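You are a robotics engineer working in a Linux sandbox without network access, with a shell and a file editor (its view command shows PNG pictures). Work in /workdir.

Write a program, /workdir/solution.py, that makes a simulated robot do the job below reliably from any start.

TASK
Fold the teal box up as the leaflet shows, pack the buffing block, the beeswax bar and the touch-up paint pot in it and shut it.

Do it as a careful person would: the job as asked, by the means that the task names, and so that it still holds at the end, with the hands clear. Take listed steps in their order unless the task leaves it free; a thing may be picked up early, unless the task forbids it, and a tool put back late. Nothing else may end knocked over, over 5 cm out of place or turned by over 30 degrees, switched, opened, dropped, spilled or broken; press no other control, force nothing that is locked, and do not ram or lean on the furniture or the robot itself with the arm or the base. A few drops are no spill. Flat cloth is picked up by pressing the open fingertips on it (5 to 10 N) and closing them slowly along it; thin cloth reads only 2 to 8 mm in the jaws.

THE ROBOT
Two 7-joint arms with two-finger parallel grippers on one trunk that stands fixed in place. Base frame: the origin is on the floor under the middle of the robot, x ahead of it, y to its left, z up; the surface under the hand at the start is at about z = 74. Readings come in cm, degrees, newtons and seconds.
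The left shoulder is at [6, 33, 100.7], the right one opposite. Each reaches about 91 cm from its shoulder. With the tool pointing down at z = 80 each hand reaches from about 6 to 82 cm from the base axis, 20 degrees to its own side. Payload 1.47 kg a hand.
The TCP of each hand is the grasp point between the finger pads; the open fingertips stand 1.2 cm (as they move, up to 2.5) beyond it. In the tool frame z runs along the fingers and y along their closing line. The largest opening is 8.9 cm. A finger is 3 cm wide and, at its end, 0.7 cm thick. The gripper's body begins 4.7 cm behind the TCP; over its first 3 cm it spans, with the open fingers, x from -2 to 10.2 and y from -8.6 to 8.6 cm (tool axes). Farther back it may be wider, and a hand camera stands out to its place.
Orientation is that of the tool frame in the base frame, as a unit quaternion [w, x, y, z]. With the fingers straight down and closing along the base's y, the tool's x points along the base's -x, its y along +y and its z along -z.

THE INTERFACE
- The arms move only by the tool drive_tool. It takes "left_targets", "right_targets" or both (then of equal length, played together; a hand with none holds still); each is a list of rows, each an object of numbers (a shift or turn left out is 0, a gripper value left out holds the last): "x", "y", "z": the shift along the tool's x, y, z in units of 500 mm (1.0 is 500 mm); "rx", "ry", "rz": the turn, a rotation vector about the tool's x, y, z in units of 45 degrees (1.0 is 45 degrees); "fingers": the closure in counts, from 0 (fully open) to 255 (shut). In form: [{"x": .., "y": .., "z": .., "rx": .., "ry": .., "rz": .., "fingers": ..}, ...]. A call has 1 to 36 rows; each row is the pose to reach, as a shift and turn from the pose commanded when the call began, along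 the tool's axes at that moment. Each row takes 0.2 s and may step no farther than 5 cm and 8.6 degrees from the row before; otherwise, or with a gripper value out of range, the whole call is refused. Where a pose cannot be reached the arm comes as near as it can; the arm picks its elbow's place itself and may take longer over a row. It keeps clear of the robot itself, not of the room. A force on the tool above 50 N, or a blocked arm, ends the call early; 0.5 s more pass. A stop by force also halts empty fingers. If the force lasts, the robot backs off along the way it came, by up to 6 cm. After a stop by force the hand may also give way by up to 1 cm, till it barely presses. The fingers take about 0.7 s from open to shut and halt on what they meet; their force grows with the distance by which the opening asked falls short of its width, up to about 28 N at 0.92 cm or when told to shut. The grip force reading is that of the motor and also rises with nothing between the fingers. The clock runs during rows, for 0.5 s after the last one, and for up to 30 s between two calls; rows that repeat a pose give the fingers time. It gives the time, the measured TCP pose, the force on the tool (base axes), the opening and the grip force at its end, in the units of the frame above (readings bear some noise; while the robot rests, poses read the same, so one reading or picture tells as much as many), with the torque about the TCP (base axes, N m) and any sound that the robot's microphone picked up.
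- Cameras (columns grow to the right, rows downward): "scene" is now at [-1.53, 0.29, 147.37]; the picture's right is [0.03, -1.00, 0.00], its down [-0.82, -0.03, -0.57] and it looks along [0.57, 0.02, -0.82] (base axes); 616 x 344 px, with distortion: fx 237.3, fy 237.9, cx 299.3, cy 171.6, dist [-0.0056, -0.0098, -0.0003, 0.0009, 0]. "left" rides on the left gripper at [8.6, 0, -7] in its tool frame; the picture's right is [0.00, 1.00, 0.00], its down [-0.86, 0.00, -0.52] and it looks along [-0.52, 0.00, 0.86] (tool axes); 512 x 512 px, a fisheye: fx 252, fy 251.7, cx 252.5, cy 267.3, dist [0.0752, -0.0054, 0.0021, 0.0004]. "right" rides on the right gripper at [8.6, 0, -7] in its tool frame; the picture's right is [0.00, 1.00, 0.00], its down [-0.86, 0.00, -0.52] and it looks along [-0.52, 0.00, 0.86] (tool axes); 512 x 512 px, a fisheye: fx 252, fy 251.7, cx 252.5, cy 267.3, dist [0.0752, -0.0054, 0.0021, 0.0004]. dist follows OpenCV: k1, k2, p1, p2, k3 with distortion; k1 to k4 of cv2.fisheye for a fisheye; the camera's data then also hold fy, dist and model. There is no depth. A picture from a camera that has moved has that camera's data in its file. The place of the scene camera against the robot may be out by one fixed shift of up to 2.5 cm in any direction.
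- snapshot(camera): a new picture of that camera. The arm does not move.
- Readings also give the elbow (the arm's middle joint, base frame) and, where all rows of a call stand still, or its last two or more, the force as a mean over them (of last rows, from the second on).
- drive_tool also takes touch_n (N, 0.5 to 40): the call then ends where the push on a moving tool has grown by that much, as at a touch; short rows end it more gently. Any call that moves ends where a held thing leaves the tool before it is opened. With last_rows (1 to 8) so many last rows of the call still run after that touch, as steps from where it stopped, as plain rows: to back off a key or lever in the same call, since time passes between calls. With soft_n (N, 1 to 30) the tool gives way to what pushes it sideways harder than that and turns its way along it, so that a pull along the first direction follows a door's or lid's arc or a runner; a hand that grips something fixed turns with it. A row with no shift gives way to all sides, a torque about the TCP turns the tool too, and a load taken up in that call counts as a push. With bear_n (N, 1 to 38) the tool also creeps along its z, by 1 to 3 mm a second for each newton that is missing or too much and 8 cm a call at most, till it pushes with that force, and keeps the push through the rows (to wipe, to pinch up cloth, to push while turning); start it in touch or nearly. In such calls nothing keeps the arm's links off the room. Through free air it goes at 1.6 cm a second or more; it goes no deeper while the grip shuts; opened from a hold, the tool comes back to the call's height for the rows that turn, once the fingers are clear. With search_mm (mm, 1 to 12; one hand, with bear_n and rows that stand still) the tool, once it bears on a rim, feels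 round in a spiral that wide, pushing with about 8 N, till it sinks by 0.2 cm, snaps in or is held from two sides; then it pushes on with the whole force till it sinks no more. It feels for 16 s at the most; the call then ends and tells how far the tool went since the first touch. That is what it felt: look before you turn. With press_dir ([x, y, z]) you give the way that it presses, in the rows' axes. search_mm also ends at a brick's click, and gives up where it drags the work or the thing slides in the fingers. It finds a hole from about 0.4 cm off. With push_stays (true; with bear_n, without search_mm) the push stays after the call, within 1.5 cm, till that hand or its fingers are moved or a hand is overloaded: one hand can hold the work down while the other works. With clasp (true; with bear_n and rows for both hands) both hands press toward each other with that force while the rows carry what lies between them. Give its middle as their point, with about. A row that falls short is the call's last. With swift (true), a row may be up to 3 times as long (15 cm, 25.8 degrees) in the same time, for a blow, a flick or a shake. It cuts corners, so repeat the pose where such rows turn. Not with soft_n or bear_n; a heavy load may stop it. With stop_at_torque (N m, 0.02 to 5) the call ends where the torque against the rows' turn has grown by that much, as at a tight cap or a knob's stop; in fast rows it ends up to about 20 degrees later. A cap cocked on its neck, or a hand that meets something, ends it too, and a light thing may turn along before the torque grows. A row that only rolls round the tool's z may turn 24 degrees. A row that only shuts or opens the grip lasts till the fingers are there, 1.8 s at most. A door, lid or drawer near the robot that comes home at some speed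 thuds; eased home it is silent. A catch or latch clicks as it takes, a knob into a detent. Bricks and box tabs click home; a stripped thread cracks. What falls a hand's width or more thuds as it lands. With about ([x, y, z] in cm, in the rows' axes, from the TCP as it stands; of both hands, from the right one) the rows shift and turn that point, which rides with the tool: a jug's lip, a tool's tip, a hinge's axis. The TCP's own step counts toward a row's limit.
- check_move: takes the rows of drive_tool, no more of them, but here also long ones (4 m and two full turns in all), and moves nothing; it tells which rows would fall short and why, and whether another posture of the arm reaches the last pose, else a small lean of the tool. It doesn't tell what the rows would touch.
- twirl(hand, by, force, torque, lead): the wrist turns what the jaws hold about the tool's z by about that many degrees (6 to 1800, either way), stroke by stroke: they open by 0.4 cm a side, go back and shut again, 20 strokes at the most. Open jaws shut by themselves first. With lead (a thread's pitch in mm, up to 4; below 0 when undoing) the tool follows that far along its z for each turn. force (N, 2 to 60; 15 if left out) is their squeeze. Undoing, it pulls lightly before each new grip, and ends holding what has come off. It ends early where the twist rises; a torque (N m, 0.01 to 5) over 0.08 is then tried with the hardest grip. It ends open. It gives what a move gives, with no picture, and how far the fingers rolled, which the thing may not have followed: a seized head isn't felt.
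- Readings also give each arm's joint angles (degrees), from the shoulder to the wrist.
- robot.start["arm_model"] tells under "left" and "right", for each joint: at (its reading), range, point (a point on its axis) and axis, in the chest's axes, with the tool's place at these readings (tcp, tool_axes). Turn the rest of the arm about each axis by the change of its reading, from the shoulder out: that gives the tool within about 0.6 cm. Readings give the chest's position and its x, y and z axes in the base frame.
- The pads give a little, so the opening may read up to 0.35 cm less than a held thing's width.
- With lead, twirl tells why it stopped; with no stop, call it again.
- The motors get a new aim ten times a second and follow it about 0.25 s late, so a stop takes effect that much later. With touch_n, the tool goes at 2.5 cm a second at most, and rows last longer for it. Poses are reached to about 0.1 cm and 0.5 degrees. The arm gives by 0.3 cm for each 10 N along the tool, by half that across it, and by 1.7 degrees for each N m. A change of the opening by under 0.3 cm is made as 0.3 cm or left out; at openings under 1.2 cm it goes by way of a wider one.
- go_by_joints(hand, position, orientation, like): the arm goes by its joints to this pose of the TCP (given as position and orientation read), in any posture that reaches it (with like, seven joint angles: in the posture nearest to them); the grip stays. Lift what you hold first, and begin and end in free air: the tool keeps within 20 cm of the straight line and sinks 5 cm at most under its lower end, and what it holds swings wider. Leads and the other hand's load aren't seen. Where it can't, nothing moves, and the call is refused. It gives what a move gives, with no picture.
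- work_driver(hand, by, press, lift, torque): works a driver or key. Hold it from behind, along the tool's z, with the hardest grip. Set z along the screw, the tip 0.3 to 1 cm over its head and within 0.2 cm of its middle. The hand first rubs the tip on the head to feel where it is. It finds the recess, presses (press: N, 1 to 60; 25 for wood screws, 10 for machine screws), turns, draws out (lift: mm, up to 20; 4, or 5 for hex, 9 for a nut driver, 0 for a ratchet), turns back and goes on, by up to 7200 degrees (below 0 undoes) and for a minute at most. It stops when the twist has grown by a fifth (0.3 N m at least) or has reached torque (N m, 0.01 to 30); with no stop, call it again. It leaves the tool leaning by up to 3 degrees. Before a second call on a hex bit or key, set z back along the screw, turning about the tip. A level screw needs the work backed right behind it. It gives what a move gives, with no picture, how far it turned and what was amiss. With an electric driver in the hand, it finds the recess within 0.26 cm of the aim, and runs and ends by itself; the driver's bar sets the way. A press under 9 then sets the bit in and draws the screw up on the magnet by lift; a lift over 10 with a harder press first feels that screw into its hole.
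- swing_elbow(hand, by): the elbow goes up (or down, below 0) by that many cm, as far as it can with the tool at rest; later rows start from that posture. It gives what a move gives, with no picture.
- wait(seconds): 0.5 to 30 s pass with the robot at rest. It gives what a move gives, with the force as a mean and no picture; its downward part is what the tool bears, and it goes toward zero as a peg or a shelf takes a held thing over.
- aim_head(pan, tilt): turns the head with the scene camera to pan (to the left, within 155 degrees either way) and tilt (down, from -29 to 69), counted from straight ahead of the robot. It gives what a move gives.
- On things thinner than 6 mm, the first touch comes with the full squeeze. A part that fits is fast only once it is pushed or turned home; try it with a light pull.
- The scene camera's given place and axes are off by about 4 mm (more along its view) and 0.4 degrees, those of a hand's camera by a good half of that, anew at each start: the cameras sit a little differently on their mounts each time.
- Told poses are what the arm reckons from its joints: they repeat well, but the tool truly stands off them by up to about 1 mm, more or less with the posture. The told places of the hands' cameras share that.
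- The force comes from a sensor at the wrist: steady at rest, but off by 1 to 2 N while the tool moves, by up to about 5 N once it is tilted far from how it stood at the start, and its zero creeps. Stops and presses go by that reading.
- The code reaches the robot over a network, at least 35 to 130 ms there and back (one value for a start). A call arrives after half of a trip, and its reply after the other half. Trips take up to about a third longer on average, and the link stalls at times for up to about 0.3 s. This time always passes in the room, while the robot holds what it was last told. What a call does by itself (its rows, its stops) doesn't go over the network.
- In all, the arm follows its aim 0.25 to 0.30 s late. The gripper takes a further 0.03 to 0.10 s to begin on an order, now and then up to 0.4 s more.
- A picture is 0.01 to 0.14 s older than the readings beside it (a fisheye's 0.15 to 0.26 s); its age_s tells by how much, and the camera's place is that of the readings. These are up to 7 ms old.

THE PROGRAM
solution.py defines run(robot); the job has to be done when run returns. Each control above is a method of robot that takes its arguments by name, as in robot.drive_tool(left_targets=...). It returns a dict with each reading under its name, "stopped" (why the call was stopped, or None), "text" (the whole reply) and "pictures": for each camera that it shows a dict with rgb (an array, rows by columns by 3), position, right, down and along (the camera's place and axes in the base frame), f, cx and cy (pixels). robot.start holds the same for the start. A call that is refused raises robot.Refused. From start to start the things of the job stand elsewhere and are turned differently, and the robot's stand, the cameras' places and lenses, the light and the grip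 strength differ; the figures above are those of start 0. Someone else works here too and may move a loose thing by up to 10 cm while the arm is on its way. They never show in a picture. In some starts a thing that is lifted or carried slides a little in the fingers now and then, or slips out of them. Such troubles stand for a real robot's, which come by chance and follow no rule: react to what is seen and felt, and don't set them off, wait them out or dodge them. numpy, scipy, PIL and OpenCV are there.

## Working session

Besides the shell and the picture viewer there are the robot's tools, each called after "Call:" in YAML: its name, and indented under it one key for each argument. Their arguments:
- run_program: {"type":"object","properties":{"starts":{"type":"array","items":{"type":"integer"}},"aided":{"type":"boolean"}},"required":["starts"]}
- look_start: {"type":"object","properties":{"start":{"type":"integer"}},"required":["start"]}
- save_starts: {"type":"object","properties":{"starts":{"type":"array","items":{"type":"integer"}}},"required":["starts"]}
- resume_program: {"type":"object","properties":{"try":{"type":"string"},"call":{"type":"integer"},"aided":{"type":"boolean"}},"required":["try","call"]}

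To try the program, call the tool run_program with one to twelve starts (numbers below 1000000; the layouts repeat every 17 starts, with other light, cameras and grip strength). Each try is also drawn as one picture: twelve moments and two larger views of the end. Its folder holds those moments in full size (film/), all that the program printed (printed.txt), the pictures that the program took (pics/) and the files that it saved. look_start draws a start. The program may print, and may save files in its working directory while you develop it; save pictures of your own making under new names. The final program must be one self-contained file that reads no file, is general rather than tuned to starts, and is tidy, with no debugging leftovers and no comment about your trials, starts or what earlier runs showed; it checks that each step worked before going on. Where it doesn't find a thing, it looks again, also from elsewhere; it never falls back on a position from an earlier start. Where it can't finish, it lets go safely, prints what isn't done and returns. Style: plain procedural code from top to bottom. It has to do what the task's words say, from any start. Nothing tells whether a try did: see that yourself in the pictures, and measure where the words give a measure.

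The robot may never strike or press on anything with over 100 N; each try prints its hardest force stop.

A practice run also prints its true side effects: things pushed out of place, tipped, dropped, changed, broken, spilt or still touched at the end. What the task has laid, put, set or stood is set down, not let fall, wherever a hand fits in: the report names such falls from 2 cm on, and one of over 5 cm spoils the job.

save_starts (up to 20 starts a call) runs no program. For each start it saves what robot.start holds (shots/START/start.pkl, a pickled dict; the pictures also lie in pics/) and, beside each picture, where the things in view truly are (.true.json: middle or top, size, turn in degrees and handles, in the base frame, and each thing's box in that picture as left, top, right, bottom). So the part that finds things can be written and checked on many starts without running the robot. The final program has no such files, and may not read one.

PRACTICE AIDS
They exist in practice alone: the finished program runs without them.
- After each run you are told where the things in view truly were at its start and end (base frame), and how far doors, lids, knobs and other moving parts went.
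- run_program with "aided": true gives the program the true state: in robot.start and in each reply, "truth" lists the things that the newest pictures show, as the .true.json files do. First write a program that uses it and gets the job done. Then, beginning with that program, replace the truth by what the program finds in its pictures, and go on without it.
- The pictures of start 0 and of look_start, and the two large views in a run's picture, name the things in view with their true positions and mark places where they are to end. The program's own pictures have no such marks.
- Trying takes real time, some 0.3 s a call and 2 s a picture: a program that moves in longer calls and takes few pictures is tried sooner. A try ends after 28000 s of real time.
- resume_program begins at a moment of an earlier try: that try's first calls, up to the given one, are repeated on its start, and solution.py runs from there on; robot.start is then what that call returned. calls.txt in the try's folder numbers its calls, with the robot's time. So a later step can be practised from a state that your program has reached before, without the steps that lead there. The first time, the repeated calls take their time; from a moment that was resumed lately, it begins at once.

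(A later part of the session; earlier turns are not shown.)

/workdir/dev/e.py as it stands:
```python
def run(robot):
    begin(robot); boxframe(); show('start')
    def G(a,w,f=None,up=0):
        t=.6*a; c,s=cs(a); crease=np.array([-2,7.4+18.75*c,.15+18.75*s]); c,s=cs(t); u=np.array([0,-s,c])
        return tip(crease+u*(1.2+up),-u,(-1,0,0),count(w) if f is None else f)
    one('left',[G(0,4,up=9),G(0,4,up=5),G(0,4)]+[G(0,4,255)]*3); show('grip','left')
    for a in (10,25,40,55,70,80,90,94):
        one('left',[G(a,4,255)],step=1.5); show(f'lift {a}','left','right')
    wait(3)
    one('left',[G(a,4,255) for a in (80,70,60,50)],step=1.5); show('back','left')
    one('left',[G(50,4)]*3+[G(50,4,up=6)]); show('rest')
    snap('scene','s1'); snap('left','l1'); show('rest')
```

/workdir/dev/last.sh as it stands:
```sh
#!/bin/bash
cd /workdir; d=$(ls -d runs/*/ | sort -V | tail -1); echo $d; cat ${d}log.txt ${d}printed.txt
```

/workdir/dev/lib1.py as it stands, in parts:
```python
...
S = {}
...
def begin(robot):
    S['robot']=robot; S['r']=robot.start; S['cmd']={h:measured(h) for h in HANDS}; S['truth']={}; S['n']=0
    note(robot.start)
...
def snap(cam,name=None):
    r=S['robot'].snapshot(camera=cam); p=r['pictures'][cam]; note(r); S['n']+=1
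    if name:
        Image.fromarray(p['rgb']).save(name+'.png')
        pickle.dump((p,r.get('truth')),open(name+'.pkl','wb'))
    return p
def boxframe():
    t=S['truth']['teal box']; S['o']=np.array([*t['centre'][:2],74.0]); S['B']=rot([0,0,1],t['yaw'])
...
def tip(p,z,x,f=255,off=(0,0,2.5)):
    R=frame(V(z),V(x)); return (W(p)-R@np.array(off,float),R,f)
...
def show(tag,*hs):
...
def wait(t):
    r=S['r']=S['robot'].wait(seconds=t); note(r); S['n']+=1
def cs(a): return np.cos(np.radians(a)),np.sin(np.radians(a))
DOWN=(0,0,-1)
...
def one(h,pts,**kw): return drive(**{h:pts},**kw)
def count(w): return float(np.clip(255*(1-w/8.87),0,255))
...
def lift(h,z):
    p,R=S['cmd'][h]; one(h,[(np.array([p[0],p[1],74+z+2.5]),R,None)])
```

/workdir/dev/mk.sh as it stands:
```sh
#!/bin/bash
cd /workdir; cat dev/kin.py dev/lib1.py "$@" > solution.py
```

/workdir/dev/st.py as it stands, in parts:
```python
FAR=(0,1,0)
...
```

Call:
resume_program:
  try: "runs/039_start10"
  call: 183
  aided: true

```text
start 10: the program ran to its end; ended at 430 s after 14 calls; force stops 0; side effects: care box front is still touched; care box inner is still touched; picture: runs/040_start10/film.png
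truly, at the start (base frame, cm): teal box middle [42.3, 11.4, 74.1], turned -94.0 degrees; buffing block middle [59.4, -12.2, 75.9], turned 97.0 degrees; teal box inside top [42.5, 11.4, 74.3], turned -94.0 degrees; beeswax bar middle [51.5, -13.9, 75.9], turned 108.0 degrees; touch-up paint pot middle [43.7, -15.5, 76.1], turned 102.0 degrees; teal box left back ear middle [52.8, 21.8, 74.1], turned to 0.0 degrees (shut 90.0, open 0.0); teal box left side middle [43.1, 22.4, 74.1], turned to 0.0 degrees (shut 90.0, open 0.0); teal box back wall middle [52.1, 10.7, 74.1], turned to -0.0 degrees (shut 90.0, open 0.0); teal box left lid wing middle [62.4, 20.1, 74.1], turned to 0.0 degrees (shut 90.0, open 0.0); teal box left front ear middle [33.1, 23.1, 74.1], turned to -0.0 degrees (shut 90.0, open 0.0); teal box lid middle [61.4, 10.1, 74.1], turned to 0.0 degrees (shut 90.0, open 0.0); teal box front wall middle [32.5, 12.1, 74.1], turned to -0.0 degrees (shut 90.0, open 0.0); small goods board middle [51.5, -13.9, 74.4], turned 102.0 degrees; teal box wall top middle [29.8, 12.2, 74.1], turned to -0.0 degrees (shut 90.0, open 0.0); teal box right back ear middle [51.3, -0.3, 74.1], turned to 0.0 degrees (shut 90.0, open 0.0); teal box right side middle [41.6, 0.4, 74.1], turned to 0.0 degrees (shut 90.0, open 0.0)
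truly, at the end (base frame, cm): teal box middle [34.2, 17.3, 74.1], turned -88.0 degrees; buffing block middle [59.4, -12.2, 75.9], turned 97.0 degrees; teal box inside top [34.3, 17.3, 74.3], turned -88.0 degrees; beeswax bar middle [51.5, -13.9, 75.9], turned 108.0 degrees; teal box right front ear middle [27.3, 11.3, 76.6], turned to 89.6 degrees (shut 90.0, open 0.0); teal box wall top middle [27.1, 17.0, 79.0], turned to 85.1 degrees (shut 90.0, open 0.0); teal box inner wall middle [27.4, 17.1, 76.6], turned to 95.5 degrees (shut 90.0, open 0.0); teal box front wall middle [26.7, 17.0, 76.6], turned to 89.5 degrees (shut 90.0, open 0.0); teal box right side middle [34.5, 8.6, 76.6], turned to 89.0 degrees (shut 90.0, open 0.0); teal box left front ear middle [26.9, 22.8, 76.6], turned to 89.6 degrees (shut 90.0, open 0.0); teal box lid flap middle [55.3, 18.1, 87.7], turned to 72.9 degrees (shut 90.0, open 0.0); teal box right back ear middle [41.3, 11.6, 76.6], turned to 92.9 degrees (shut 90.0, open 0.0); teal box left side middle [33.8, 26.0, 76.6], turned to 89.0 degrees (shut 90.0, open 0.0); teal box left lid wing middle [49.4, 25.8, 83.1], turned to 97.3 degrees (shut 90.0, open 0.0); teal box lid middle [50.7, 17.9, 81.5], turned to 0.3 degrees (shut 90.0, open 0.0); teal box right lid wing middle [50.0, 10.0, 83.1], turned to 100.3 degrees (shut 90.0, open 0.0)
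truly, parts that move: teal box left back ear turns from 90 (shut) to 0 (open) degrees: 0 at the start, 0 to 172 on the way, 92 at the end; teal box left side turns from 90 (shut) to 0 (open) degrees: 0 at the start, 0 to 89 on the way, 89 at the end; teal box back wall turns from 90 (shut) to 0 (open) degrees: -0 at the start, -0.1 to 86.2 on the way, 38.9 at the end; teal box left lid wing turns from 90 (shut) to 0 (open) degrees: 0 at the start, 0 to 97.3 on the way, 97.3 at the end; teal box left front ear turns from 90 (shut) to 0 (open) degrees: -0 at the start, -0 to 89.6 on the way, 89.6 at the end; teal box lid turns from 90 (shut) to 0 (open) degrees: 0 at the start, 0 to 12.6 on the way, 0.3 at the end; teal box front wall turns from 90 (shut) to 0 (open) degrees: -0 at the start, -0 to 90.5 on the way, 89.5 at the end; teal box wall top turns from 90 (shut) to 0 (open) degrees: -0 at the start, -0 to 85.2 on the way, 85.1 at the end
```

```bash
cd /workdir; dev/last.sh
```

```text
runs/040_start10/
  0 start     LS=89 RS=89 LB=92 RB=93 FW=90 WT=85 LW=97 RW=100 FL=92 box=0.0,0.0,0.2,-88,t0
  1 grip      FL=90 l:(-1.90,26.08,1.26) F=(1,-3,0) o=0.27
  2 lift 10   BW=6 LID=4 FL=85 box=0.0,0.1,0.3,-88,t1 l:(-1.93,25.73,4.52) F=(1,-2,-1) o=0.27 r:(3.06,-6.94,1.99) F=(-1,2,3) o=0.97
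  3 lift 25   FW=90 BW=14 LID=11 FL=78 box=0.0,0.0,0.4,-88,t2 l:(-1.93,24.11,9.14) F=(1,-0,-1) o=0.27 r:(3.05,-7.02,1.99) F=(-1,0,3) o=0.97
  4 lift 40   BW=28 LID=13 FL=72 l:(-2.02,21.32,13.22) F=(0,-1,-2) o=0.27 r:(3.05,-7.07,1.98) F=(0,-0,3) o=0.97
  5 lift 55   BW=43 FL=66 box=-0.1,-0.1,0.3,-88,t1 l:(-2.02,17.57,16.47) F=(1,0,-1) o=0.27 r:(3.04,-7.08,1.98) F=(-1,0,3) o=0.97
  6 lift 70   BW=59 FL=59 l:(-2.00,13.09,18.58) F=(2,-0,-2) o=0.27 r:(3.03,-7.11,1.99) F=(-1,-0,4) o=0.97
  7 lift 80   BW=70 LID=11 FL=56 l:(-1.96,9.87,19.45) F=(1,-0,-2) o=0.32 r:(3.04,-7.12,1.99) F=(-1,-0,3) o=0.97
  8 lift 90   BW=81 FL=52 l:(-2.01,6.53,19.62) F=(2,-1,-2) o=0.27 r:(3.01,-7.13,1.99) F=(-1,-0,3) o=0.97
  9 lift 94   BW=86 LID=10 FL=50 box=-0.1,-0.1,0.3,-87,t1 l:(-2.00,5.19,19.51) F=(2,-0,-2) o=0.32 r:(3.00,-7.13,1.99) F=(-1,-0,4) o=0.97
 11 back      BW=47 LID=1 FL=70 box=0.0,0.0,0.3,-88,t1 l:(-2.00,18.96,15.46) F=(1,-2,-2) o=0.32
 12 rest      FW=90 BW=39 LID=0 FL=73 box=0.1,-0.0,0.2,-88,t0
 14 rest      LF=90 IW=96
```

```bash
cd /workdir
python3 - <<'E'
s=open('dev/e.py').read()
s=s.replace("t=.6*a;","t=max(0,a-10);").replace("(10,25,40,55,70,80,90,94)","(10,40,70,85,97)").replace("(80,70,60,50)","(80,70,60,45)").replace("G(50,4)","G(45,4)").replace("G(50,4,up","G(45,4,up")
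s+='''    one('left',[tip((-2,14,24),DOWN,(-1,0,0)),tip((-2,24,22),DOWN,FAR)])
'''
open('dev/e.py','w').write(s)
E
dev/mk.sh dev/st.py dev/e.py
```

```text
(no output)
```

Call:
resume_program:
  try: "runs/039_start10"
  call: 183
  aided: true

```text
start 10: the program ran to its end; ended at 428 s after 12 calls; force stops 0; side effects: care box front is still touched; care box inner is still touched; picture: runs/041_start10/film.png
truly, at the start (base frame, cm): teal box middle [42.3, 11.4, 74.1], turned -94.0 degrees; buffing block middle [59.4, -12.2, 75.9], turned 97.0 degrees; teal box inside top [42.5, 11.4, 74.3], turned -94.0 degrees; beeswax bar middle [51.5, -13.9, 75.9], turned 108.0 degrees; touch-up paint pot middle [43.7, -15.5, 76.1], turned 102.0 degrees; teal box left back ear middle [52.8, 21.8, 74.1], turned to 0.0 degrees (shut 90.0, open 0.0); teal box left side middle [43.1, 22.4, 74.1], turned to 0.0 degrees (shut 90.0, open 0.0); teal box back wall middle [52.1, 10.7, 74.1], turned to -0.0 degrees (shut 90.0, open 0.0); teal box left lid wing middle [62.4, 20.1, 74.1], turned to 0.0 degrees (shut 90.0, open 0.0); teal box left front ear middle [33.1, 23.1, 74.1], turned to -0.0 degrees (shut 90.0, open 0.0); teal box lid middle [61.4, 10.1, 74.1], turned to 0.0 degrees (shut 90.0, open 0.0); teal box front wall middle [32.5, 12.1, 74.1], turned to -0.0 degrees (shut 90.0, open 0.0); small goods board middle [51.5, -13.9, 74.4], turned 102.0 degrees; teal box wall top middle [29.8, 12.2, 74.1], turned to -0.0 degrees (shut 90.0, open 0.0); teal box right back ear middle [51.3, -0.3, 74.1], turned to 0.0 degrees (shut 90.0, open 0.0); teal box right side middle [41.6, 0.4, 74.1], turned to 0.0 degrees (shut 90.0, open 0.0)
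truly, at the end (base frame, cm): teal box middle [34.2, 17.3, 74.1], turned -88.0 degrees; buffing block middle [59.4, -12.2, 75.9], turned 97.0 degrees; teal box inside top [34.3, 17.3, 74.3], turned -88.0 degrees; beeswax bar middle [51.5, -13.9, 75.9], turned 108.0 degrees; teal box right front ear middle [27.3, 11.3, 76.6], turned to 89.6 degrees (shut 90.0, open 0.0); teal box wall top middle [27.1, 17.1, 79.0], turned to 85.1 degrees (shut 90.0, open 0.0); teal box inner wall middle [27.4, 17.1, 76.6], turned to 95.4 degrees (shut 90.0, open 0.0); teal box front wall middle [26.8, 17.0, 76.6], turned to 89.5 degrees (shut 90.0, open 0.0); teal box right side middle [34.5, 8.6, 76.6], turned to 89.0 degrees (shut 90.0, open 0.0); teal box right back ear middle [41.3, 11.6, 76.6], turned to 92.9 degrees (shut 90.0, open 0.0); teal box left side middle [33.9, 26.0, 76.6], turned to 89.0 degrees (shut 90.0, open 0.0); teal box lid flap middle [58.8, 18.2, 82.1], turned to 82.5 degrees (shut 90.0, open 0.0); teal box left back ear middle [40.9, 23.6, 76.6], turned to 92.0 degrees (shut 90.0, open 0.0); teal box back wall middle [43.9, 17.7, 74.9], turned to 19.0 degrees (shut 90.0, open 0.0); teal box left lid wing middle [52.1, 26.0, 79.8], turned to 97.3 degrees (shut 90.0, open 0.0); teal box lid middle [52.7, 18.0, 78.0], turned to -0.0 degrees (shut 90.0, open 0.0)
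truly, parts that move: teal box left back ear turns from 90 (shut) to 0 (open) degrees: 0 at the start, 0 to 92.1 on the way, 92 at the end; teal box left side turns from 90 (shut) to 0 (open) degrees: 0 at the start, 0 to 89 on the way, 89 at the end; teal box back wall turns from 90 (shut) to 0 (open) degrees: -0 at the start, -0.1 to 57.3 on the way, 19 at the end; teal box left lid wing turns from 90 (shut) to 0 (open) degrees: 0 at the start, 0 to 97.3 on the way, 97.3 at the end; teal box left front ear turns from 90 (shut) to 0 (open) degrees: -0 at the start, -0 to 90 on the way, 89.6 at the end; teal box lid turns from 90 (shut) to 0 (open) degrees: 0 at the start, 0 to 14.2 on the way, -0 at the end; teal box front wall turns from 90 (shut) to 0 (open) degrees: -0 at the start, -0 to 90.5 on the way, 89.5 at the end; teal box wall top turns from 90 (shut) to 0 (open) degrees: -0 at the start, -0 to 85.2 on the way, 85.1 at the end
```

```bash
cd /workdir; dev/last.sh; tail -1 runs/041_start10/calls.txt
```

```text
runs/041_start10/
  0 start     LS=89 RS=89 LF=90 RF=90 LB=92 RB=93 FW=90 WT=85 IW=95 RW=100 FL=92 box=0.0,0.0,0.2,-88,t0
  1 grip      LW=97 FL=90 l:(-1.90,26.08,1.26) F=(1,-3,0) o=0.27
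  2 lift 10   BW=6 LID=4 FL=79 box=0.0,0.1,0.3,-88,t1 l:(-1.94,25.85,4.51) F=(1,-3,-1) o=0.27 r:(3.06,-6.95,1.99) F=(-1,2,3) o=0.97
  3 lift 40   FW=90 BW=27 LID=13 FL=78 box=-0.1,0.0,0.4,-88,t2 l:(-1.98,21.21,13.17) F=(1,-0,-2) o=0.27 r:(3.02,-7.06,1.98) F=(-1,-0,4) o=0.97
   ! 4 left hand out of reach, approached as far as the arm can: row 7 (row 7: the arm would meet the robot's body; short by 0.7 cm and 2.0 degrees)
  4 lift 70   BW=56 FL=77 box=-0.1,-0.1,0.2,-87,t1 l:(-2.07,13.45,17.92) F=(1,-0,-2) o=0.32 r:(3.04,-7.14,1.99) F=(0,-1,4) o=0.97
   ! 5 left hand out of reach, approached as far as the arm can: row 1 (row 1: the arm would meet the robot's body; short by 1.5 cm and 4.0 degrees)
  5 lift 85   box=-0.1,-0.1,0.2,-88,t1 l:(-2.03,13.47,17.96) F=(1,-0,-2) o=0.27 r:(3.04,-7.14,1.99) F=(-0,-1,4) o=0.97
   ! 6 left hand out of reach, approached as far as the arm can: row 1 (row 1: the arm would meet the robot's body; short by 1.4 cm and 4.0 degrees)
  6 lift 97   l:(-2.02,13.47,17.96) F=(2,-1,-2) o=0.27 r:(3.03,-7.13,1.99) F=(-1,-1,4) o=0.97
   ! 8 left hand out of reach, approached as far as the arm can: row 1 (row 1: the arm would meet the robot's body; short by 1.4 cm and 4.0 degrees)
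  8 back      BW=57 l:(-2.03,13.47,17.96) F=(2,-0,-2) o=0.27
  9 rest      FW=90 BW=19 LID=-0 FL=82 box=0.0,0.0,0.2,-88,t0
 11 rest     
195 428.3 s drive_tool
```

```bash
cd /workdir
cat > dev/e.py <<'E'
def run(robot):
    begin(robot); boxframe(); show('start')
    def Q(y,z): return tip((-2,y+1.45,z),DOWN,FAR)
    one('left',[Q(28,9),Q(27.5,1),Q(27.5,-.1),Q(27.5,-.1)])
    one('left',[Q(25.7,-.1)],step=.2); show('bite','left','right')
    def arc(r,a,low=0): return Q(7.4+r*cs(a)[0],r*cs(a)[1]-low)
    for r,a,low in ((18.2,3,0),(18.2,15,0),(18.2,25,0),(18.2,40,0),(18.2,50,0),(18.2,60,.3),(18.2,75,.8),(18.2,90,1.5),(18.2,100,2),(18.2,105,2)):
        one('left',[arc(r,a,low)],step=.7); show(f'lift {a}','left')
    wait(3)
    one('left',[arc(18.2,a,2.5) for a in (90,75,60,45)]+[Q(24,12)],step=1.5); show('rest')
    p,R=S['cmd']['right']
    one('right',[(p,R,count(4))]*3+[(p-R[:,2]*7,R,None)])
    def T(z,y=-6.95,t=35): return tip((3,y,z),(-.2,cs(t)[1],-cs(t)[0]),(1,0,0))
    one('right',[T(9,-9),T(6.5),T(4.7)],step=1); boxframe(); show('hold','right')
    for a in (60,75,90):
        one('left',[arc(18.2,a,3)],step=1); show(f'push {a}','left','right')
    def L(phi,s,d=.15): c,n=cs(phi); return Q(7.4-s*c+d*n,4.95+s*n+d*c)
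    for phi,s in ((80,10),(70,9),(60,8),(50,7),(40,6),(30,6),(22,6),(17,6),(12,6)):
        one('left',[L(phi,s)],step=.5); show(f'shut {phi}','left','right')
    one('right',[T(6,-9),T(9,-12)],step=1); show('off','left')
    for phi,s in ((6,6),(0,6),(-3,6)):
        one('left',[L(phi,s)],step=.3); show(f'shut {phi}','left')
    wait(2)
    one('left',[Q(1,8),Q(1,14)],step=1); show('free')
    wait(5); snap('scene','s1'); snap('left','l1'); show('end')
E
dev/mk.sh dev/st.py dev/e.py
```

```text
(no output)
```

Call:
resume_program:
  try: "runs/039_start10"
  call: 183
  aided: true

```text
start 10: the program ran to its end; ended at 477 s after 37 calls; force stops 0; side effects: none; picture: runs/042_start10/film.png
truly, at the start (base frame, cm): teal box middle [42.3, 11.4, 74.1], turned -94.0 degrees; buffing block middle [59.4, -12.2, 75.9], turned 97.0 degrees; teal box inside top [42.5, 11.4, 74.3], turned -94.0 degrees; beeswax bar middle [51.5, -13.9, 75.9], turned 108.0 degrees; touch-up paint pot middle [43.7, -15.5, 76.1], turned 102.0 degrees; teal box left back ear middle [52.8, 21.8, 74.1], turned to 0.0 degrees (shut 90.0, open 0.0); teal box left side middle [43.1, 22.4, 74.1], turned to 0.0 degrees (shut 90.0, open 0.0); teal box back wall middle [52.1, 10.7, 74.1], turned to -0.0 degrees (shut 90.0, open 0.0); teal box left lid wing middle [62.4, 20.1, 74.1], turned to 0.0 degrees (shut 90.0, open 0.0); teal box left front ear middle [33.1, 23.1, 74.1], turned to -0.0 degrees (shut 90.0, open 0.0); teal box lid middle [61.4, 10.1, 74.1], turned to 0.0 degrees (shut 90.0, open 0.0); teal box front wall middle [32.5, 12.1, 74.1], turned to -0.0 degrees (shut 90.0, open 0.0); small goods board middle [51.5, -13.9, 74.4], turned 102.0 degrees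; teal box wall top middle [29.8, 12.2, 74.1], turned to -0.0 degrees (shut 90.0, open 0.0); teal box right back ear middle [51.3, -0.3, 74.1], turned to 0.0 degrees (shut 90.0, open 0.0); teal box right side middle [41.6, 0.4, 74.1], turned to 0.0 degrees (shut 90.0, open 0.0)
truly, at the end (base frame, cm): teal box middle [34.1, 17.4, 74.1], turned -88.0 degrees; buffing block middle [59.4, -12.2, 75.9], turned 97.0 degrees; teal box inside top [34.3, 17.4, 74.3], turned -88.0 degrees; beeswax bar middle [51.5, -13.9, 75.9], turned 108.0 degrees; touch-up paint pot middle [43.7, -15.5, 76.1], turned 102.0 degrees; teal box wall top middle [27.0, 17.2, 79.0], turned to 84.9 degrees (shut 90.0, open 0.0); teal box front wall middle [26.7, 17.2, 76.6], turned to 89.4 degrees (shut 90.0, open 0.0); teal box inner wall middle [27.4, 17.2, 76.6], turned to 94.2 degrees (shut 90.0, open 0.0); teal box left front ear middle [26.9, 22.9, 76.6], turned to 89.6 degrees (shut 90.0, open 0.0); teal box left back ear middle [40.9, 23.7, 76.6], turned to 91.9 degrees (shut 90.0, open 0.0); teal box left side middle [33.8, 26.1, 76.6], turned to 89.0 degrees (shut 90.0, open 0.0); teal box right side middle [34.5, 8.7, 76.6], turned to 89.0 degrees (shut 90.0, open 0.0); teal box right back ear middle [41.3, 11.7, 76.6], turned to 92.7 degrees (shut 90.0, open 0.0); teal box back wall middle [43.9, 17.8, 74.5], turned to 8.4 degrees (shut 90.0, open 0.0); teal box left lid wing middle [51.9, 26.0, 79.4], turned to 97.3 degrees (shut 90.0, open 0.0); teal box lid middle [52.6, 18.1, 77.6], turned to 15.5 degrees (shut 90.0, open 0.0)
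truly, parts that move: teal box left back ear turns from 90 (shut) to 0 (open) degrees: 0 at the start, 0 to 92.1 on the way, 91.9 at the end; teal box left side turns from 90 (shut) to 0 (open) degrees: 0 at the start, 0 to 89 on the way, 89 at the end; teal box back wall turns from 90 (shut) to 0 (open) degrees: -0 at the start, -0 to 29.7 on the way, 8.4 at the end; teal box left lid wing turns from 90 (shut) to 0 (open) degrees: 0 at the start, 0 to 97.3 on the way, 97.3 at the end; teal box left front ear turns from 90 (shut) to 0 (open) degrees: -0 at the start, -0 to 90.5 on the way, 89.6 at the end; teal box lid turns from 90 (shut) to 0 (open) degrees: 0 at the start, 0 to 37.6 on the way, 15.5 at the end; teal box front wall turns from 90 (shut) to 0 (open) degrees: -0 at the start, -0 to 90.5 on the way, 89.4 at the end; teal box wall top turns from 90 (shut) to 0 (open) degrees: -0 at the start, -0 to 85.2 on the way, 84.9 at the end
```

```bash
cd /workdir; dev/last.sh; tail -1 runs/042_start10/calls.txt
```

```text
runs/042_start10/
  0 start     LS=89 RS=89 LF=90 RF=90 LB=92 RB=93 FW=90 WT=85 IW=95 RW=100 FL=92 box=0.0,0.0,0.2,-88,t0
  2 bite      LW=97 l:(-2.05,27.39,-0.08) F=(0,4,1) r:(3.07,-7.27,2.02) F=(1,-3,6) o=0.97
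  3 lift 3    LID=2 box=-0.0,-0.3,0.2,-88,t0 l:(-2.06,27.29,0.95) F=(-0,4,0)
  4 lift 15   LID=9 l:(-2.07,26.59,4.66) F=(-0,4,0)
  5 lift 25   LID=14 l:(-2.01,25.49,7.58) F=(-0,3,0)
  6 lift 40   LID=26 box=-0.0,-0.3,0.2,-88,t1 l:(-2.01,22.82,11.68) F=(0,1,-0)
  7 lift 50   FW=90 LID=30 l:(-2.00,20.59,13.91) F=(0,1,0)
  8 lift 60   BW=30 LID=38 l:(-1.99,18.03,15.42) F=(0,1,0)
  9 lift 75   BW=7 LID=14 box=-0.0,-0.1,0.2,-88,t0 l:(-2.03,13.61,16.71) F=(0,-1,0)
 10 lift 90   l:(-2.01,8.87,16.64) F=(0,-0,0)
 11 lift 100  l:(-2.01,5.74,15.89) F=(0,-0,0)
 12 lift 105  FW=90 l:(-1.97,4.21,15.54) F=(0,-1,0)
 14 rest     
 16 hold      LF=90 RF=90 FW=90 IW=94 r:(2.97,-6.86,5.40) F=(4,-1,20)
 17 push 60   l:(-2.00,18.00,12.68) F=(0,-1,0) r:(2.96,-6.86,5.40) F=(4,-1,19)
 18 push 75   l:(-1.95,13.61,14.51) F=(0,-0,0) r:(2.95,-6.86,5.40) F=(3,-1,19)
 19 push 90   l:(-2.00,8.93,15.18) F=(0,-0,0) r:(2.94,-6.86,5.40) F=(3,-1,19)
 20 shut 80   l:(-1.99,7.32,14.81) F=(0,-1,0) r:(2.94,-6.86,5.40) F=(3,-1,19)
 21 shut 70   l:(-2.00,5.95,13.46) F=(0,-1,0) r:(2.93,-6.87,5.40) F=(3,-1,19)
 22 shut 60   l:(-1.97,5.03,11.95) F=(0,-0,0) r:(2.93,-6.87,5.40) F=(3,-1,19)
 23 shut 50   l:(-1.94,4.48,10.41) F=(0,-1,0) r:(2.92,-6.88,5.40) F=(3,-1,19)
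 24 shut 40   l:(-1.93,4.38,8.92) F=(1,-1,0) r:(2.92,-6.88,5.40) F=(3,-1,19)
 25 shut 30   l:(-1.92,3.79,8.06) F=(0,-0,0) r:(2.92,-6.88,5.41) F=(3,-1,19)
 26 shut 22   l:(-1.95,3.36,7.28) F=(0,-0,0) r:(2.92,-6.88,5.41) F=(3,-1,19)
 27 shut 17   l:(-1.92,3.22,6.78) F=(1,-1,0) r:(2.92,-6.88,5.41) F=(3,-1,19)
 28 shut 12   l:(-1.95,2.99,6.36) F=(0,-1,0) r:(2.91,-6.88,5.41) F=(3,-1,19)
 29 off       LF=90 RF=90 FW=89 BW=8 LID=16 l:(-1.96,3.04,6.37) F=(0,-1,0)
 30 shut 6    l:(-1.94,2.93,5.70) F=(0,-0,0)
 31 shut 0    l:(-1.95,2.89,5.06) F=(0,-1,0)
 32 shut -3   l:(-1.93,2.86,4.69) F=(0,-0,0)
 34 free     
 37 end      
220 477.0 s snapshot
```

```bash
cd /workdir
cat > dev/e.py <<'E'
def run(robot):
    begin(robot); boxframe(); show('start')
    p,R=S['cmd']['right']
    one('right',[(p,R,count(4))]*3+[(p-R[:,2]*7,R,None)])
    def T(z,y=-6.95,t=35): return tip((3,y,z),(-.2,cs(t)[1],-cs(t)[0]),(1,0,0))
    one('right',[T(9,-9),T(6.5),T(4.9)],step=1); boxframe(); show('hold','right')
    def Q(y,z,t=20): return tip((-2,y,z),(0,-cs(t)[1],-cs(t)[0]),FAR,255,(-1.45,0,2.5))
    one('left',[Q(29,16,0),Q(28,3,0),Q(26,3,0)])
    def arc(a,low,t): c,s=cs(a); ct,st=cs(t); return Q(7.4+18.6*c-low*st,18.6*s-low*ct,t)
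    for a,low,t in ((25,3,0),(35,3,10),(45,3,20),(60,3,20),(75,3,20),(90,3,20),(100,3,20)):
        one('left',[arc(a,low,t)],step=1); show(f'push {a}','left')
    def L(phi,s,t,d=.15): c,n=cs(phi); return Q(7.4-s*c+d*n,4.95+s*n+d*c,t)
    for phi,s,t in ((78,7,20),(75,3.5,20),(60,3.5,10),(50,3.5,0),(40,3.5,0),(30,3.5,0),(22,3.5,0),(17,3.5,0),(12,3.5,0),(6,3.5,0)):
        one('left',[L(phi,s,t)],step=.5); show(f'shut {phi}','left','right')
    snap('left','l0')
    one('right',[T(6,-9),T(9,-12)],step=1); show('off','left')
    for phi,s in ((0,3.5),(-6,3.5),(-12,3.5)):
        one('left',[L(phi,s,0)],step=.3); show(f'shut {phi}','left')
    wait(2)
    one('left',[Q(3,8,0),Q(3,18,0)],step=1); show('free')
    wait(5); snap('scene','s1'); snap('left','l1'); show('end')
E
dev/mk.sh dev/st.py dev/e.py
```

```text
(no output)
```

Call:
resume_program:
  try: "runs/041_start10"
  call: 195
  aided: true

```text
start 10: the program ran to its end; ended at 477 s after 30 calls; force stops 0; side effects: none; picture: runs/043_start10/film.png
truly, at the start (base frame, cm): teal box middle [42.3, 11.4, 74.1], turned -94.0 degrees; buffing block middle [59.4, -12.2, 75.9], turned 97.0 degrees; teal box inside top [42.5, 11.4, 74.3], turned -94.0 degrees; beeswax bar middle [51.5, -13.9, 75.9], turned 108.0 degrees; touch-up paint pot middle [43.7, -15.5, 76.1], turned 102.0 degrees; teal box left back ear middle [52.8, 21.8, 74.1], turned to 0.0 degrees (shut 90.0, open 0.0); teal box left side middle [43.1, 22.4, 74.1], turned to 0.0 degrees (shut 90.0, open 0.0); teal box back wall middle [52.1, 10.7, 74.1], turned to -0.0 degrees (shut 90.0, open 0.0); teal box left lid wing middle [62.4, 20.1, 74.1], turned to 0.0 degrees (shut 90.0, open 0.0); teal box left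 front ear middle [33.1, 23.1, 74.1], turned to -0.0 degrees (shut 90.0, open 0.0); teal box lid middle [61.4, 10.1, 74.1], turned to 0.0 degrees (shut 90.0, open 0.0); teal box front wall middle [32.5, 12.1, 74.1], turned to -0.0 degrees (shut 90.0, open 0.0); small goods board middle [51.5, -13.9, 74.4], turned 102.0 degrees; teal box wall top middle [29.8, 12.2, 74.1], turned to -0.0 degrees (shut 90.0, open 0.0); teal box right back ear middle [51.3, -0.3, 74.1], turned to 0.0 degrees (shut 90.0, open 0.0); teal box right side middle [41.6, 0.4, 74.1], turned to 0.0 degrees (shut 90.0, open 0.0)
truly, at the end (base frame, cm): teal box middle [30.3, 17.1, 74.1], turned -84.0 degrees; buffing block middle [59.4, -12.2, 75.9], turned 97.0 degrees; teal box inside top [30.4, 17.2, 74.3], turned -84.0 degrees; beeswax bar middle [51.5, -13.9, 75.9], turned 108.0 degrees; touch-up paint pot middle [43.7, -15.5, 76.1], turned 102.0 degrees; teal box lid flap middle [35.3, 17.7, 92.1], turned to 50.0 degrees (shut 90.0, open 0.0); teal box wall top middle [23.2, 16.4, 79.0], turned to 85.0 degrees (shut 90.0, open 0.0); teal box front wall middle [22.9, 16.3, 76.6], turned to 89.4 degrees (shut 90.0, open 0.0); teal box inner wall middle [23.6, 16.4, 76.6], turned to 94.1 degrees (shut 90.0, open 0.0); teal box lid middle [38.8, 18.1, 84.6], turned to 52.5 degrees (shut 90.0, open 0.0); teal box left lid wing middle [36.1, 25.8, 84.5], turned to 97.0 degrees (shut 90.0, open 0.0); teal box right lid wing middle [37.9, 10.0, 84.5], turned to 100.0 degrees (shut 90.0, open 0.0); teal box right side middle [31.2, 8.5, 76.6], turned to 89.0 degrees (shut 90.0, open 0.0); teal box left side middle [29.3, 25.8, 76.6], turned to 89.0 degrees (shut 90.0, open 0.0); teal box back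 wall middle [39.1, 18.1, 76.1], turned to 52.2 degrees (shut 90.0, open 0.0); teal box left back ear middle [36.7, 23.9, 76.6], turned to 88.8 degrees (shut 90.0, open 0.0)
truly, parts that move: teal box left back ear turns from 90 (shut) to 0 (open) degrees: 0 at the start, 0 to 92.6 on the way, 88.8 at the end; teal box left side turns from 90 (shut) to 0 (open) degrees: 0 at the start, 0 to 89.1 on the way, 89 at the end; teal box back wall turns from 90 (shut) to 0 (open) degrees: -0 at the start, -0.1 to 90.7 on the way, 52.2 at the end; teal box left lid wing turns from 90 (shut) to 0 (open) degrees: 0 at the start, 0 to 97.3 on the way, 97 at the end; teal box left front ear turns from 90 (shut) to 0 (open) degrees: -0 at the start, -0 to 90.3 on the way, 89.6 at the end; teal box lid turns from 90 (shut) to 0 (open) degrees: 0 at the start, 0 to 89.8 on the way, 52.5 at the end; teal box front wall turns from 90 (shut) to 0 (open) degrees: -0 at the start, -0 to 90.5 on the way, 89.4 at the end; teal box wall top turns from 90 (shut) to 0 (open) degrees: -0 at the start, -0 to 85.2 on the way, 85 at the end
```

```bash
cd /workdir; dev/last.sh; tail -1 runs/043_start10/calls.txt
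```

```text
runs/043_start10/
  0 start     LS=89 RS=89 LF=90 RF=90 LB=92 RB=93 FW=90 WT=85 IW=95 BW=19 LW=97 FL=82 box=0.0,0.0,0.2,-88,t0
  2 hold      FW=90 IW=94 r:(2.99,-6.85,5.39) F=(3,-1,14)
  4 push 25   BW=23 LID=1 RW=100 l:(-2.10,25.97,5.11) F=(0,5,2)
  5 push 35   BW=33 LID=4 l:(-1.99,23.42,7.48) F=(0,0,1)
  6 push 45   BW=41 LID=6 l:(-2.02,20.81,9.83) F=(1,0,0)
  7 push 60   BW=53 LID=9 box=-0.0,-0.1,0.2,-88,t1 l:(-1.97,16.91,12.70) F=(1,0,0)
  8 push 75   BW=68 LID=10 l:(-2.01,12.47,14.60) F=(1,1,0)
  9 push 90   BW=86 l:(-2.04,7.70,15.25) F=(1,1,0)
 10 push 100  BW=91 LID=20 box=-0.1,-0.1,0.4,-88,t2 l:(-1.98,4.47,15.00) F=(0,1,1)
 11 shut 78   LID=12 box=-0.1,0.0,0.1,-88,t0 l:(-1.97,7.42,11.35) F=(0,0,1) r:(2.87,-6.91,5.41) F=(1,-1,14)
 12 shut 75   l:(-1.97,7.97,7.92) F=(0,1,2) r:(2.87,-6.91,5.41) F=(1,-1,14)
 13 shut 60   LID=24 box=-0.1,-0.1,0.2,-87,t0 l:(-1.99,7.31,7.99) F=(0,4,2) r:(2.87,-6.92,5.41) F=(1,-1,14)
 14 shut 50   LID=35 l:(-2.02,6.72,7.90) F=(0,3,2) r:(2.86,-6.93,5.41) F=(1,-1,13)
 15 shut 40   LID=44 l:(-2.03,6.33,7.52) F=(-0,3,2) r:(2.86,-6.91,5.41) F=(1,-1,13)
 16 shut 30   LID=55 l:(-2.01,5.88,6.99) F=(0,2,3) r:(2.86,-6.91,5.41) F=(1,-1,13)
 17 shut 22   LID=62 l:(-2.01,5.65,6.66) F=(-1,1,5) r:(2.86,-6.92,5.41) F=(1,-1,13)
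 18 shut 17   l:(-2.01,5.65,6.64) F=(-2,1,10) r:(2.86,-6.94,5.41) F=(1,-1,13)
 19 shut 12   FW=89 l:(-2.00,5.64,6.62) F=(-3,1,14) r:(2.86,-6.96,5.41) F=(1,-2,13)
 20 shut 6    BW=89 LID=64 FL=80 l:(-1.99,5.79,6.56) F=(-4,2,21) r:(2.86,-6.96,5.37) F=(1,-2,13)
 22 off       BW=91 LID=80 FL=51 l:(-1.94,5.25,5.55) F=(1,-1,3)
 23 shut 0    LID=84 FL=50 l:(-1.96,5.24,5.35) F=(-1,-2,7)
 24 shut -6   BW=89 LID=87 FL=39 l:(-1.96,5.37,5.27) F=(-2,-2,11)
 25 shut -12  LB=89 BW=87 LID=90 FL=26 l:(-1.94,5.51,5.16) F=(-3,-3,17)
 27 free      BW=52 LID=52 FL=50 box=0.2,-3.9,0.1,-84,t0
 30 end      
225 476.7 s snapshot
```

```bash
cd /workdir
cat > dev/st2.py <<'E'
def GF(z,w,y=-7.05,f=None,x=0,t=0): return tip((x,y,z),(-cs(t)[1],0,-cs(t)[0]),(1,0,0),count(w) if f is None else f,(0,0,2.5))
def move_box(dy):
    one('right',[GF(12,5,0),GF(9,5),GF(2,5)]+[GF(2,5,f=255)]*3); show('grip','right')
    one('right',[GF(2.1,5,-7.05+dy,255)],step=1); one('right',[GF(2,5,-7.05+dy)]*3+[GF(9,5,-7.05+dy)]); snap('scene'); show('moved','right'); boxframe()
def flap_flat(t=30):
    def H(z,y=15): return tip((0,y,z),(0,cs(25)[1],-cs(25)[0]),(1,0,0))
    one('right',[H(12,0),H(12),H(1.2)]); one('right',[H(-.8)],step=.4); show('hold','right')
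    def Q(y,z): return tip((0,y+1.45,z),(0,-cs(10)[1],-cs(10)[0]),FAR)
    def face(a,r=2.8): return Q(26.05+r*cs(a)[0]+.15*cs(a)[1],.1+r*cs(a)[1]-.15*cs(a)[0])
    one('left',[tip((-10,28,12),DOWN,FAR),Q(31,9),Q(31,.7),Q(29.8,.7)])
    one('left',[Q(26.05+3.9*cs(a)[0],4*cs(a)[1]-1.4) for a in (35,45,60,75)]+[face(a) for a in (90,105,120,135,150,160,170,180)]+[Q(22.8,-.3)]*2,step=.7); show('flap','left','right')
    wait(t)
    one('left',[face(a) for a in (165,150,135,120,105)]+[Q(27,3.2),Q(28,9)],step=1.5); show('flap')
    lift('right',10)
def grip_front():
    one('right',[GF(12,5,5,x=3,t=25),GF(9,5,x=3,t=25),GF(2,5,x=3,t=25)]+[GF(2,5,f=255,x=3,t=25)]*3+[GF(1.8,5,f=255,x=3,t=25)]); show('grip','right')
def back_ears():
    w='left'; cam=(-1,0,0); e=1
    one(w,[tip((-8,20,12),DOWN,FAR),tip((-8,15,12),DOWN,cam)])
    for s in (-1,1):
        u=np.array([0,0,1.]); n=np.array([-s,0,0.]); Y=np.array([0,1.,0])
        def P(b,r=3.6,up=1.2,gap=0):
            cb,sb=cs(b); d=1.45*abs(cb)+.7*abs(sb)+.15+gap
            return tip(np.array([s*8.65,e*7.07,.15])+u*up+n*(r*sb-d*cb)+Y*e*(r*cb+d*sb),(0,-.2,-1),cam)
        one(w,[P(65,up=8),P(65)])
        one(w,[P(b) for b in (80,95,110,125,140,155,170,180)]+[P(180,gap=-.2)]*3,step=1); show('ear max',w)
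        one(w,[P(b) for b in np.arange(180,60,-15)]+[P(65,up=8)],step=2); show('ear')
def back_wall(top=55):
    def G(a,w,f=None,up=0):
        t=a-10; c,s=cs(a); crease=np.array([-2,7.4+18.75*c,.15+18.75*s]); c,s=cs(max(t,0)+6); u=np.array([0,-s,c])
        return tip(crease+u*(1.2+up),-u,(-1,0,0),count(w) if f is None else f)
    one('left',[G(0,4,up=9),G(0,4,up=5),G(0,4)]+[G(0,4,255)]*3); show('grip','left')
    for a in (10,25,40,top):
        one('left',[G(a,4,255)],step=1.5); show(f'lift {a}','left')
    one('left',[G(a,4,255) for a in (40,30,22)],step=1.5); show('back','left')
    one('left',[G(22,4)]*3+[G(22,4,up=6)]); show('rest')
    one('left',[tip((-2,22,18),DOWN,(-1,0,0)),tip((-2,28,16),DOWN,FAR)])
def shut():
    p,R=S['cmd']['right']
    one('right',[(p,R,count(4))]*3+[(p-R[:,2]*7,R,None)])
    def T(z,y=-6.95,t=35): return tip((3,y,z),(-.2,cs(t)[1],-cs(t)[0]),(1,0,0))
    one('right',[T(9,-9),T(6.5),T(4.9)],step=1); boxframe(); show('hold','right')
    def Q(y,z,t=20): return tip((-2,y,z),(0,-cs(t)[1],-cs(t)[0]),FAR,255,(-1.45,0,2.5))
    one('left',[Q(29,16,0),Q(28,3,0),Q(26,3,0)])
    def arc(a,low,t): c,s=cs(a); ct,st=cs(t); return Q(7.4+18.6*c-low*st,18.6*s-low*ct,t)
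    one('left',[arc(a,3,t) for a,t in ((25,0),(35,10),(45,20),(60,20),(75,20),(90,20),(97,20))],step=1); show('push','left')
    def L(phi,s,t,d=.15): c,n=cs(phi); return Q(7.4-s*c+d*n,4.95+s*n+d*c,t)
    one('left',[L(*a) for a in ((78,7,20),(75,3.5,20),(60,3.5,10),(50,3.5,0),(35,3.5,0))],step=.5); show('half','left')
    one('right',[T(6,-9),T(9,-14)],step=1); show('off','left')
    for phi,s in ((25,3.5),(17,3.5),(12,3.5),(6,3.5),(0,3.5),(-6,3.5),(-12,3.5)):
        one('left',[L(phi,s,0)],step=.3); show(f'shut {phi}','left')
    return Q
E
cat > dev/e.py <<'E'
def run(robot):
    begin(robot); boxframe(); show('start')
    one('left',[tip((-10,28,12),DOWN,FAR),tip((-18,22,12),DOWN,(-1,0,0))])
    move_box(-5); flap_flat(); grip_front(); back_ears(); back_wall(); Q=shut()
    snap('left','l0')
    for z in (5,5.3,5.6,6,7):
        one('left',[Q(3.9,z,0)],step=.3); show(f'up {z}','left')
    one('left',[Q(3.9,18,0)],step=1); show('free')
    wait(5); snap('scene','s1'); snap('left','l1'); show('end')
E
dev/mk.sh dev/st.py dev/st2.py dev/e.py
```

```text
(no output)
```

Call:
resume_program:
  try: "runs/036_start10"
  call: 158
  aided: true

```text
start 10: the program ran to its end; ended at 496 s after 51 calls; force stops 0; side effects: none; picture: runs/044_start10/film.png
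truly, at the start (base frame, cm): teal box middle [42.3, 11.4, 74.1], turned -94.0 degrees; buffing block middle [59.4, -12.2, 75.9], turned 97.0 degrees; teal box inside top [42.5, 11.4, 74.3], turned -94.0 degrees; beeswax bar middle [51.5, -13.9, 75.9], turned 108.0 degrees; touch-up paint pot middle [43.7, -15.5, 76.1], turned 102.0 degrees; teal box left back ear middle [52.8, 21.8, 74.1], turned to 0.0 degrees (shut 90.0, open 0.0); teal box left side middle [43.1, 22.4, 74.1], turned to 0.0 degrees (shut 90.0, open 0.0); teal box back wall middle [52.1, 10.7, 74.1], turned to -0.0 degrees (shut 90.0, open 0.0); teal box left lid wing middle [62.4, 20.1, 74.1], turned to 0.0 degrees (shut 90.0, open 0.0); teal box left front ear middle [33.1, 23.1, 74.1], turned to -0.0 degrees (shut 90.0, open 0.0); teal box lid middle [61.4, 10.1, 74.1], turned to 0.0 degrees (shut 90.0, open 0.0); teal box front wall middle [32.5, 12.1, 74.1], turned to -0.0 degrees (shut 90.0, open 0.0); small goods board middle [51.5, -13.9, 74.4], turned 102.0 degrees; teal box wall top middle [29.8, 12.2, 74.1], turned to -0.0 degrees (shut 90.0, open 0.0); teal box right back ear middle [51.3, -0.3, 74.1], turned to 0.0 degrees (shut 90.0, open 0.0); teal box right side middle [41.6, 0.4, 74.1], turned to 0.0 degrees (shut 90.0, open 0.0)
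truly, at the end (base frame, cm): teal box middle [28.1, 16.8, 74.1], turned -85.0 degrees; buffing block middle [59.4, -12.2, 75.9], turned 97.0 degrees; teal box inside top [28.2, 16.8, 74.3], turned -85.0 degrees; beeswax bar middle [51.5, -13.9, 75.9], turned 108.0 degrees; touch-up paint pot middle [43.7, -15.5, 76.1], turned 102.0 degrees; teal box lid flap middle [35.9, 17.5, 91.2], turned to 98.2 degrees (shut 90.0, open 0.0); teal box wall top middle [21.0, 16.1, 79.0], turned to 87.3 degrees (shut 90.0, open 0.0); teal box front wall middle [20.7, 16.1, 76.6], turned to 89.4 degrees (shut 90.0, open 0.0); teal box inner wall middle [21.4, 16.2, 76.6], turned to 91.9 degrees (shut 90.0, open 0.0); teal box right front ear middle [21.5, 10.4, 76.6], turned to 89.6 degrees (shut 90.0, open 0.0); teal box lid middle [38.2, 17.7, 84.7], turned to 44.0 degrees (shut 90.0, open 0.0); teal box left lid wing middle [35.6, 25.5, 84.9], turned to 97.2 degrees (shut 90.0, open 0.0); teal box right side middle [28.9, 8.1, 76.6], turned to 89.1 degrees (shut 90.0, open 0.0); teal box right lid wing middle [37.1, 9.7, 84.9], turned to 100.2 degrees (shut 90.0, open 0.0); teal box left side middle [27.2, 25.4, 76.6], turned to 89.1 degrees (shut 90.0, open 0.0); teal box right back ear middle [35.6, 11.5, 76.6], turned to 92.3 degrees (shut 90.0, open 0.0)
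truly, parts that move: teal box left back ear turns from 90 (shut) to 0 (open) degrees: 0 at the start, 0 to 172 on the way, 92.5 at the end; teal box left side turns from 90 (shut) to 0 (open) degrees: 0 at the start, 0 to 89.1 on the way, 89.1 at the end; teal box back wall turns from 90 (shut) to 0 (open) degrees: -0 at the start, -0.1 to 90.6 on the way, 49.2 at the end; teal box left lid wing turns from 90 (shut) to 0 (open) degrees: 0 at the start, 0 to 97.4 on the way, 97.2 at the end; teal box left front ear turns from 90 (shut) to 0 (open) degrees: -0 at the start, -0 to -0 on the way, -0 at the end; teal box lid turns from 90 (shut) to 0 (open) degrees: 0 at the start, -0.6 to 83.7 on the way, 44 at the end; teal box front wall turns from 90 (shut) to 0 (open) degrees: -0 at the start, -0 to 90.6 on the way, 89.4 at the end; teal box wall top turns from 90 (shut) to 0 (open) degrees: -0 at the start, -0 to 87.3 on the way, 87.3 at the end
```

```bash
cd /workdir; dev/last.sh; tail -1 runs/044_start10/calls.txt
```

```text
runs/044_start10/
  0 start     LS=89 RS=89 LB=76 RB=78 WT=85 LW=97 RW=100 FL=29 box=0.0,0.0,0.2,-88,t0
  2 grip      FW=90 r:(-0.12,-7.08,2.05) F=(-1,-0,0) o=0.97
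  5 moved     box=-0.1,-5.0,0.2,-88,t0 r:(-0.17,-12.17,9.11) F=(-1,-0,0) o=4.97
  7 hold      r:(-0.21,15.09,0.29) F=(3,-4,14)
  9 flap      FL=171 l:(-0.01,24.72,0.41) F=(-1,2,11) r:(-0.23,15.11,0.28) F=(2,-3,13)
 11 flap      FL=103
 13 grip      r:(2.84,-7.09,2.04) F=(-0,-0,3) o=0.97
 16 ear max   LB=172 box=-0.5,-0.3,0.2,-87,t0 l:(-7.10,3.48,1.34) F=(6,-1,1)
 17 ear       LB=92 box=-0.0,-0.1,0.2,-88,t0
 19 ear max   RB=172 box=0.3,-0.0,0.2,-90,t0 l:(6.99,3.59,1.38) F=(-5,2,1)
 20 ear       RB=92 box=-0.1,-0.1,0.1,-88,t0
 21 grip      FL=96 l:(-1.97,25.95,1.27) F=(1,-3,0) o=0.27
 22 lift 10   BW=6 LID=4 FL=86 box=-0.1,0.0,0.3,-88,t1 l:(-2.04,25.68,4.48) F=(1,-3,-1) o=0.27
 23 lift 25   FW=90 BW=15 LID=10 FL=84 box=-0.1,0.0,0.4,-88,t2 l:(-2.05,23.97,9.15) F=(0,-2,-2) o=0.27
 24 lift 40   BW=28 LID=12 l:(-2.08,21.13,13.12) F=(0,-1,-2) o=0.27
 25 lift 55   BW=44 box=-0.1,-0.1,0.3,-88,t1 l:(-2.11,17.32,16.23) F=(-1,-1,-2) o=0.32
 26 back      BW=20 LID=2 FL=86 l:(-2.01,24.39,8.24) F=(0,-2,-1) o=0.32
 27 rest      BW=13 LID=-0 box=-0.1,-0.1,0.1,-88,t0
 30 hold      r:(2.92,-6.75,5.42) F=(2,-1,13)
 32 push      WT=86 BW=91 LID=14 FL=94 box=-0.1,-0.6,0.2,-88,t0 l:(-2.09,5.54,15.17) F=(1,1,0)
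 33 half      LID=41 l:(-2.03,6.28,7.31) F=(-0,1,5)
 34 off       FW=89 WT=87 BW=78 LID=31 FL=96 box=0.2,-2.9,0.1,-85,t0 l:(-2.06,6.21,7.28) F=(-0,0,5)
 35 shut 25   LID=32 l:(-2.05,6.21,7.24) F=(-2,2,13)
 36 shut 17   BW=75 LID=34 FL=97 l:(-1.99,6.30,7.21) F=(-4,4,20)
 37 shut 12   BW=74 LID=36 FL=98 l:(-1.93,6.37,7.13) F=(-5,5,23)
 38 shut 6    BW=72 LID=39 l:(-1.91,6.49,7.04) F=(-4,6,26)
 39 shut 0    BW=66 LID=45 l:(-1.87,6.82,6.86) F=(-5,9,29)
 40 shut -6   BW=34 LID=80 box=0.4,-6.8,0.7,-85,t4 l:(-2.05,5.44,4.85) F=(-0,0,4)
 41 shut -12  BW=28 LID=84 box=0.4,-6.8,0.4,-85,t2 l:(-2.04,5.56,4.58) F=(-1,1,6)
 43 up 5      BW=31 LID=79 box=0.4,-6.8,0.1,-85,t0 l:(-2.03,5.36,4.97) F=(0,-0,2)
 44 up 5.3    BW=35 LID=74 l:(-2.04,5.35,5.35) F=(0,-1,2)
 45 up 5.6    BW=38 LID=70 l:(-2.02,5.42,5.62) F=(0,-0,2)
 46 up 6      BW=43 LID=64 l:(-2.03,5.40,6.00) F=(0,-0,1)
 47 up 7      BW=49 LID=45 l:(-2.01,5.40,6.98) F=(0,-0,-0)
 48 free      LID=44
 51 end      
209 495.8 s snapshot
```

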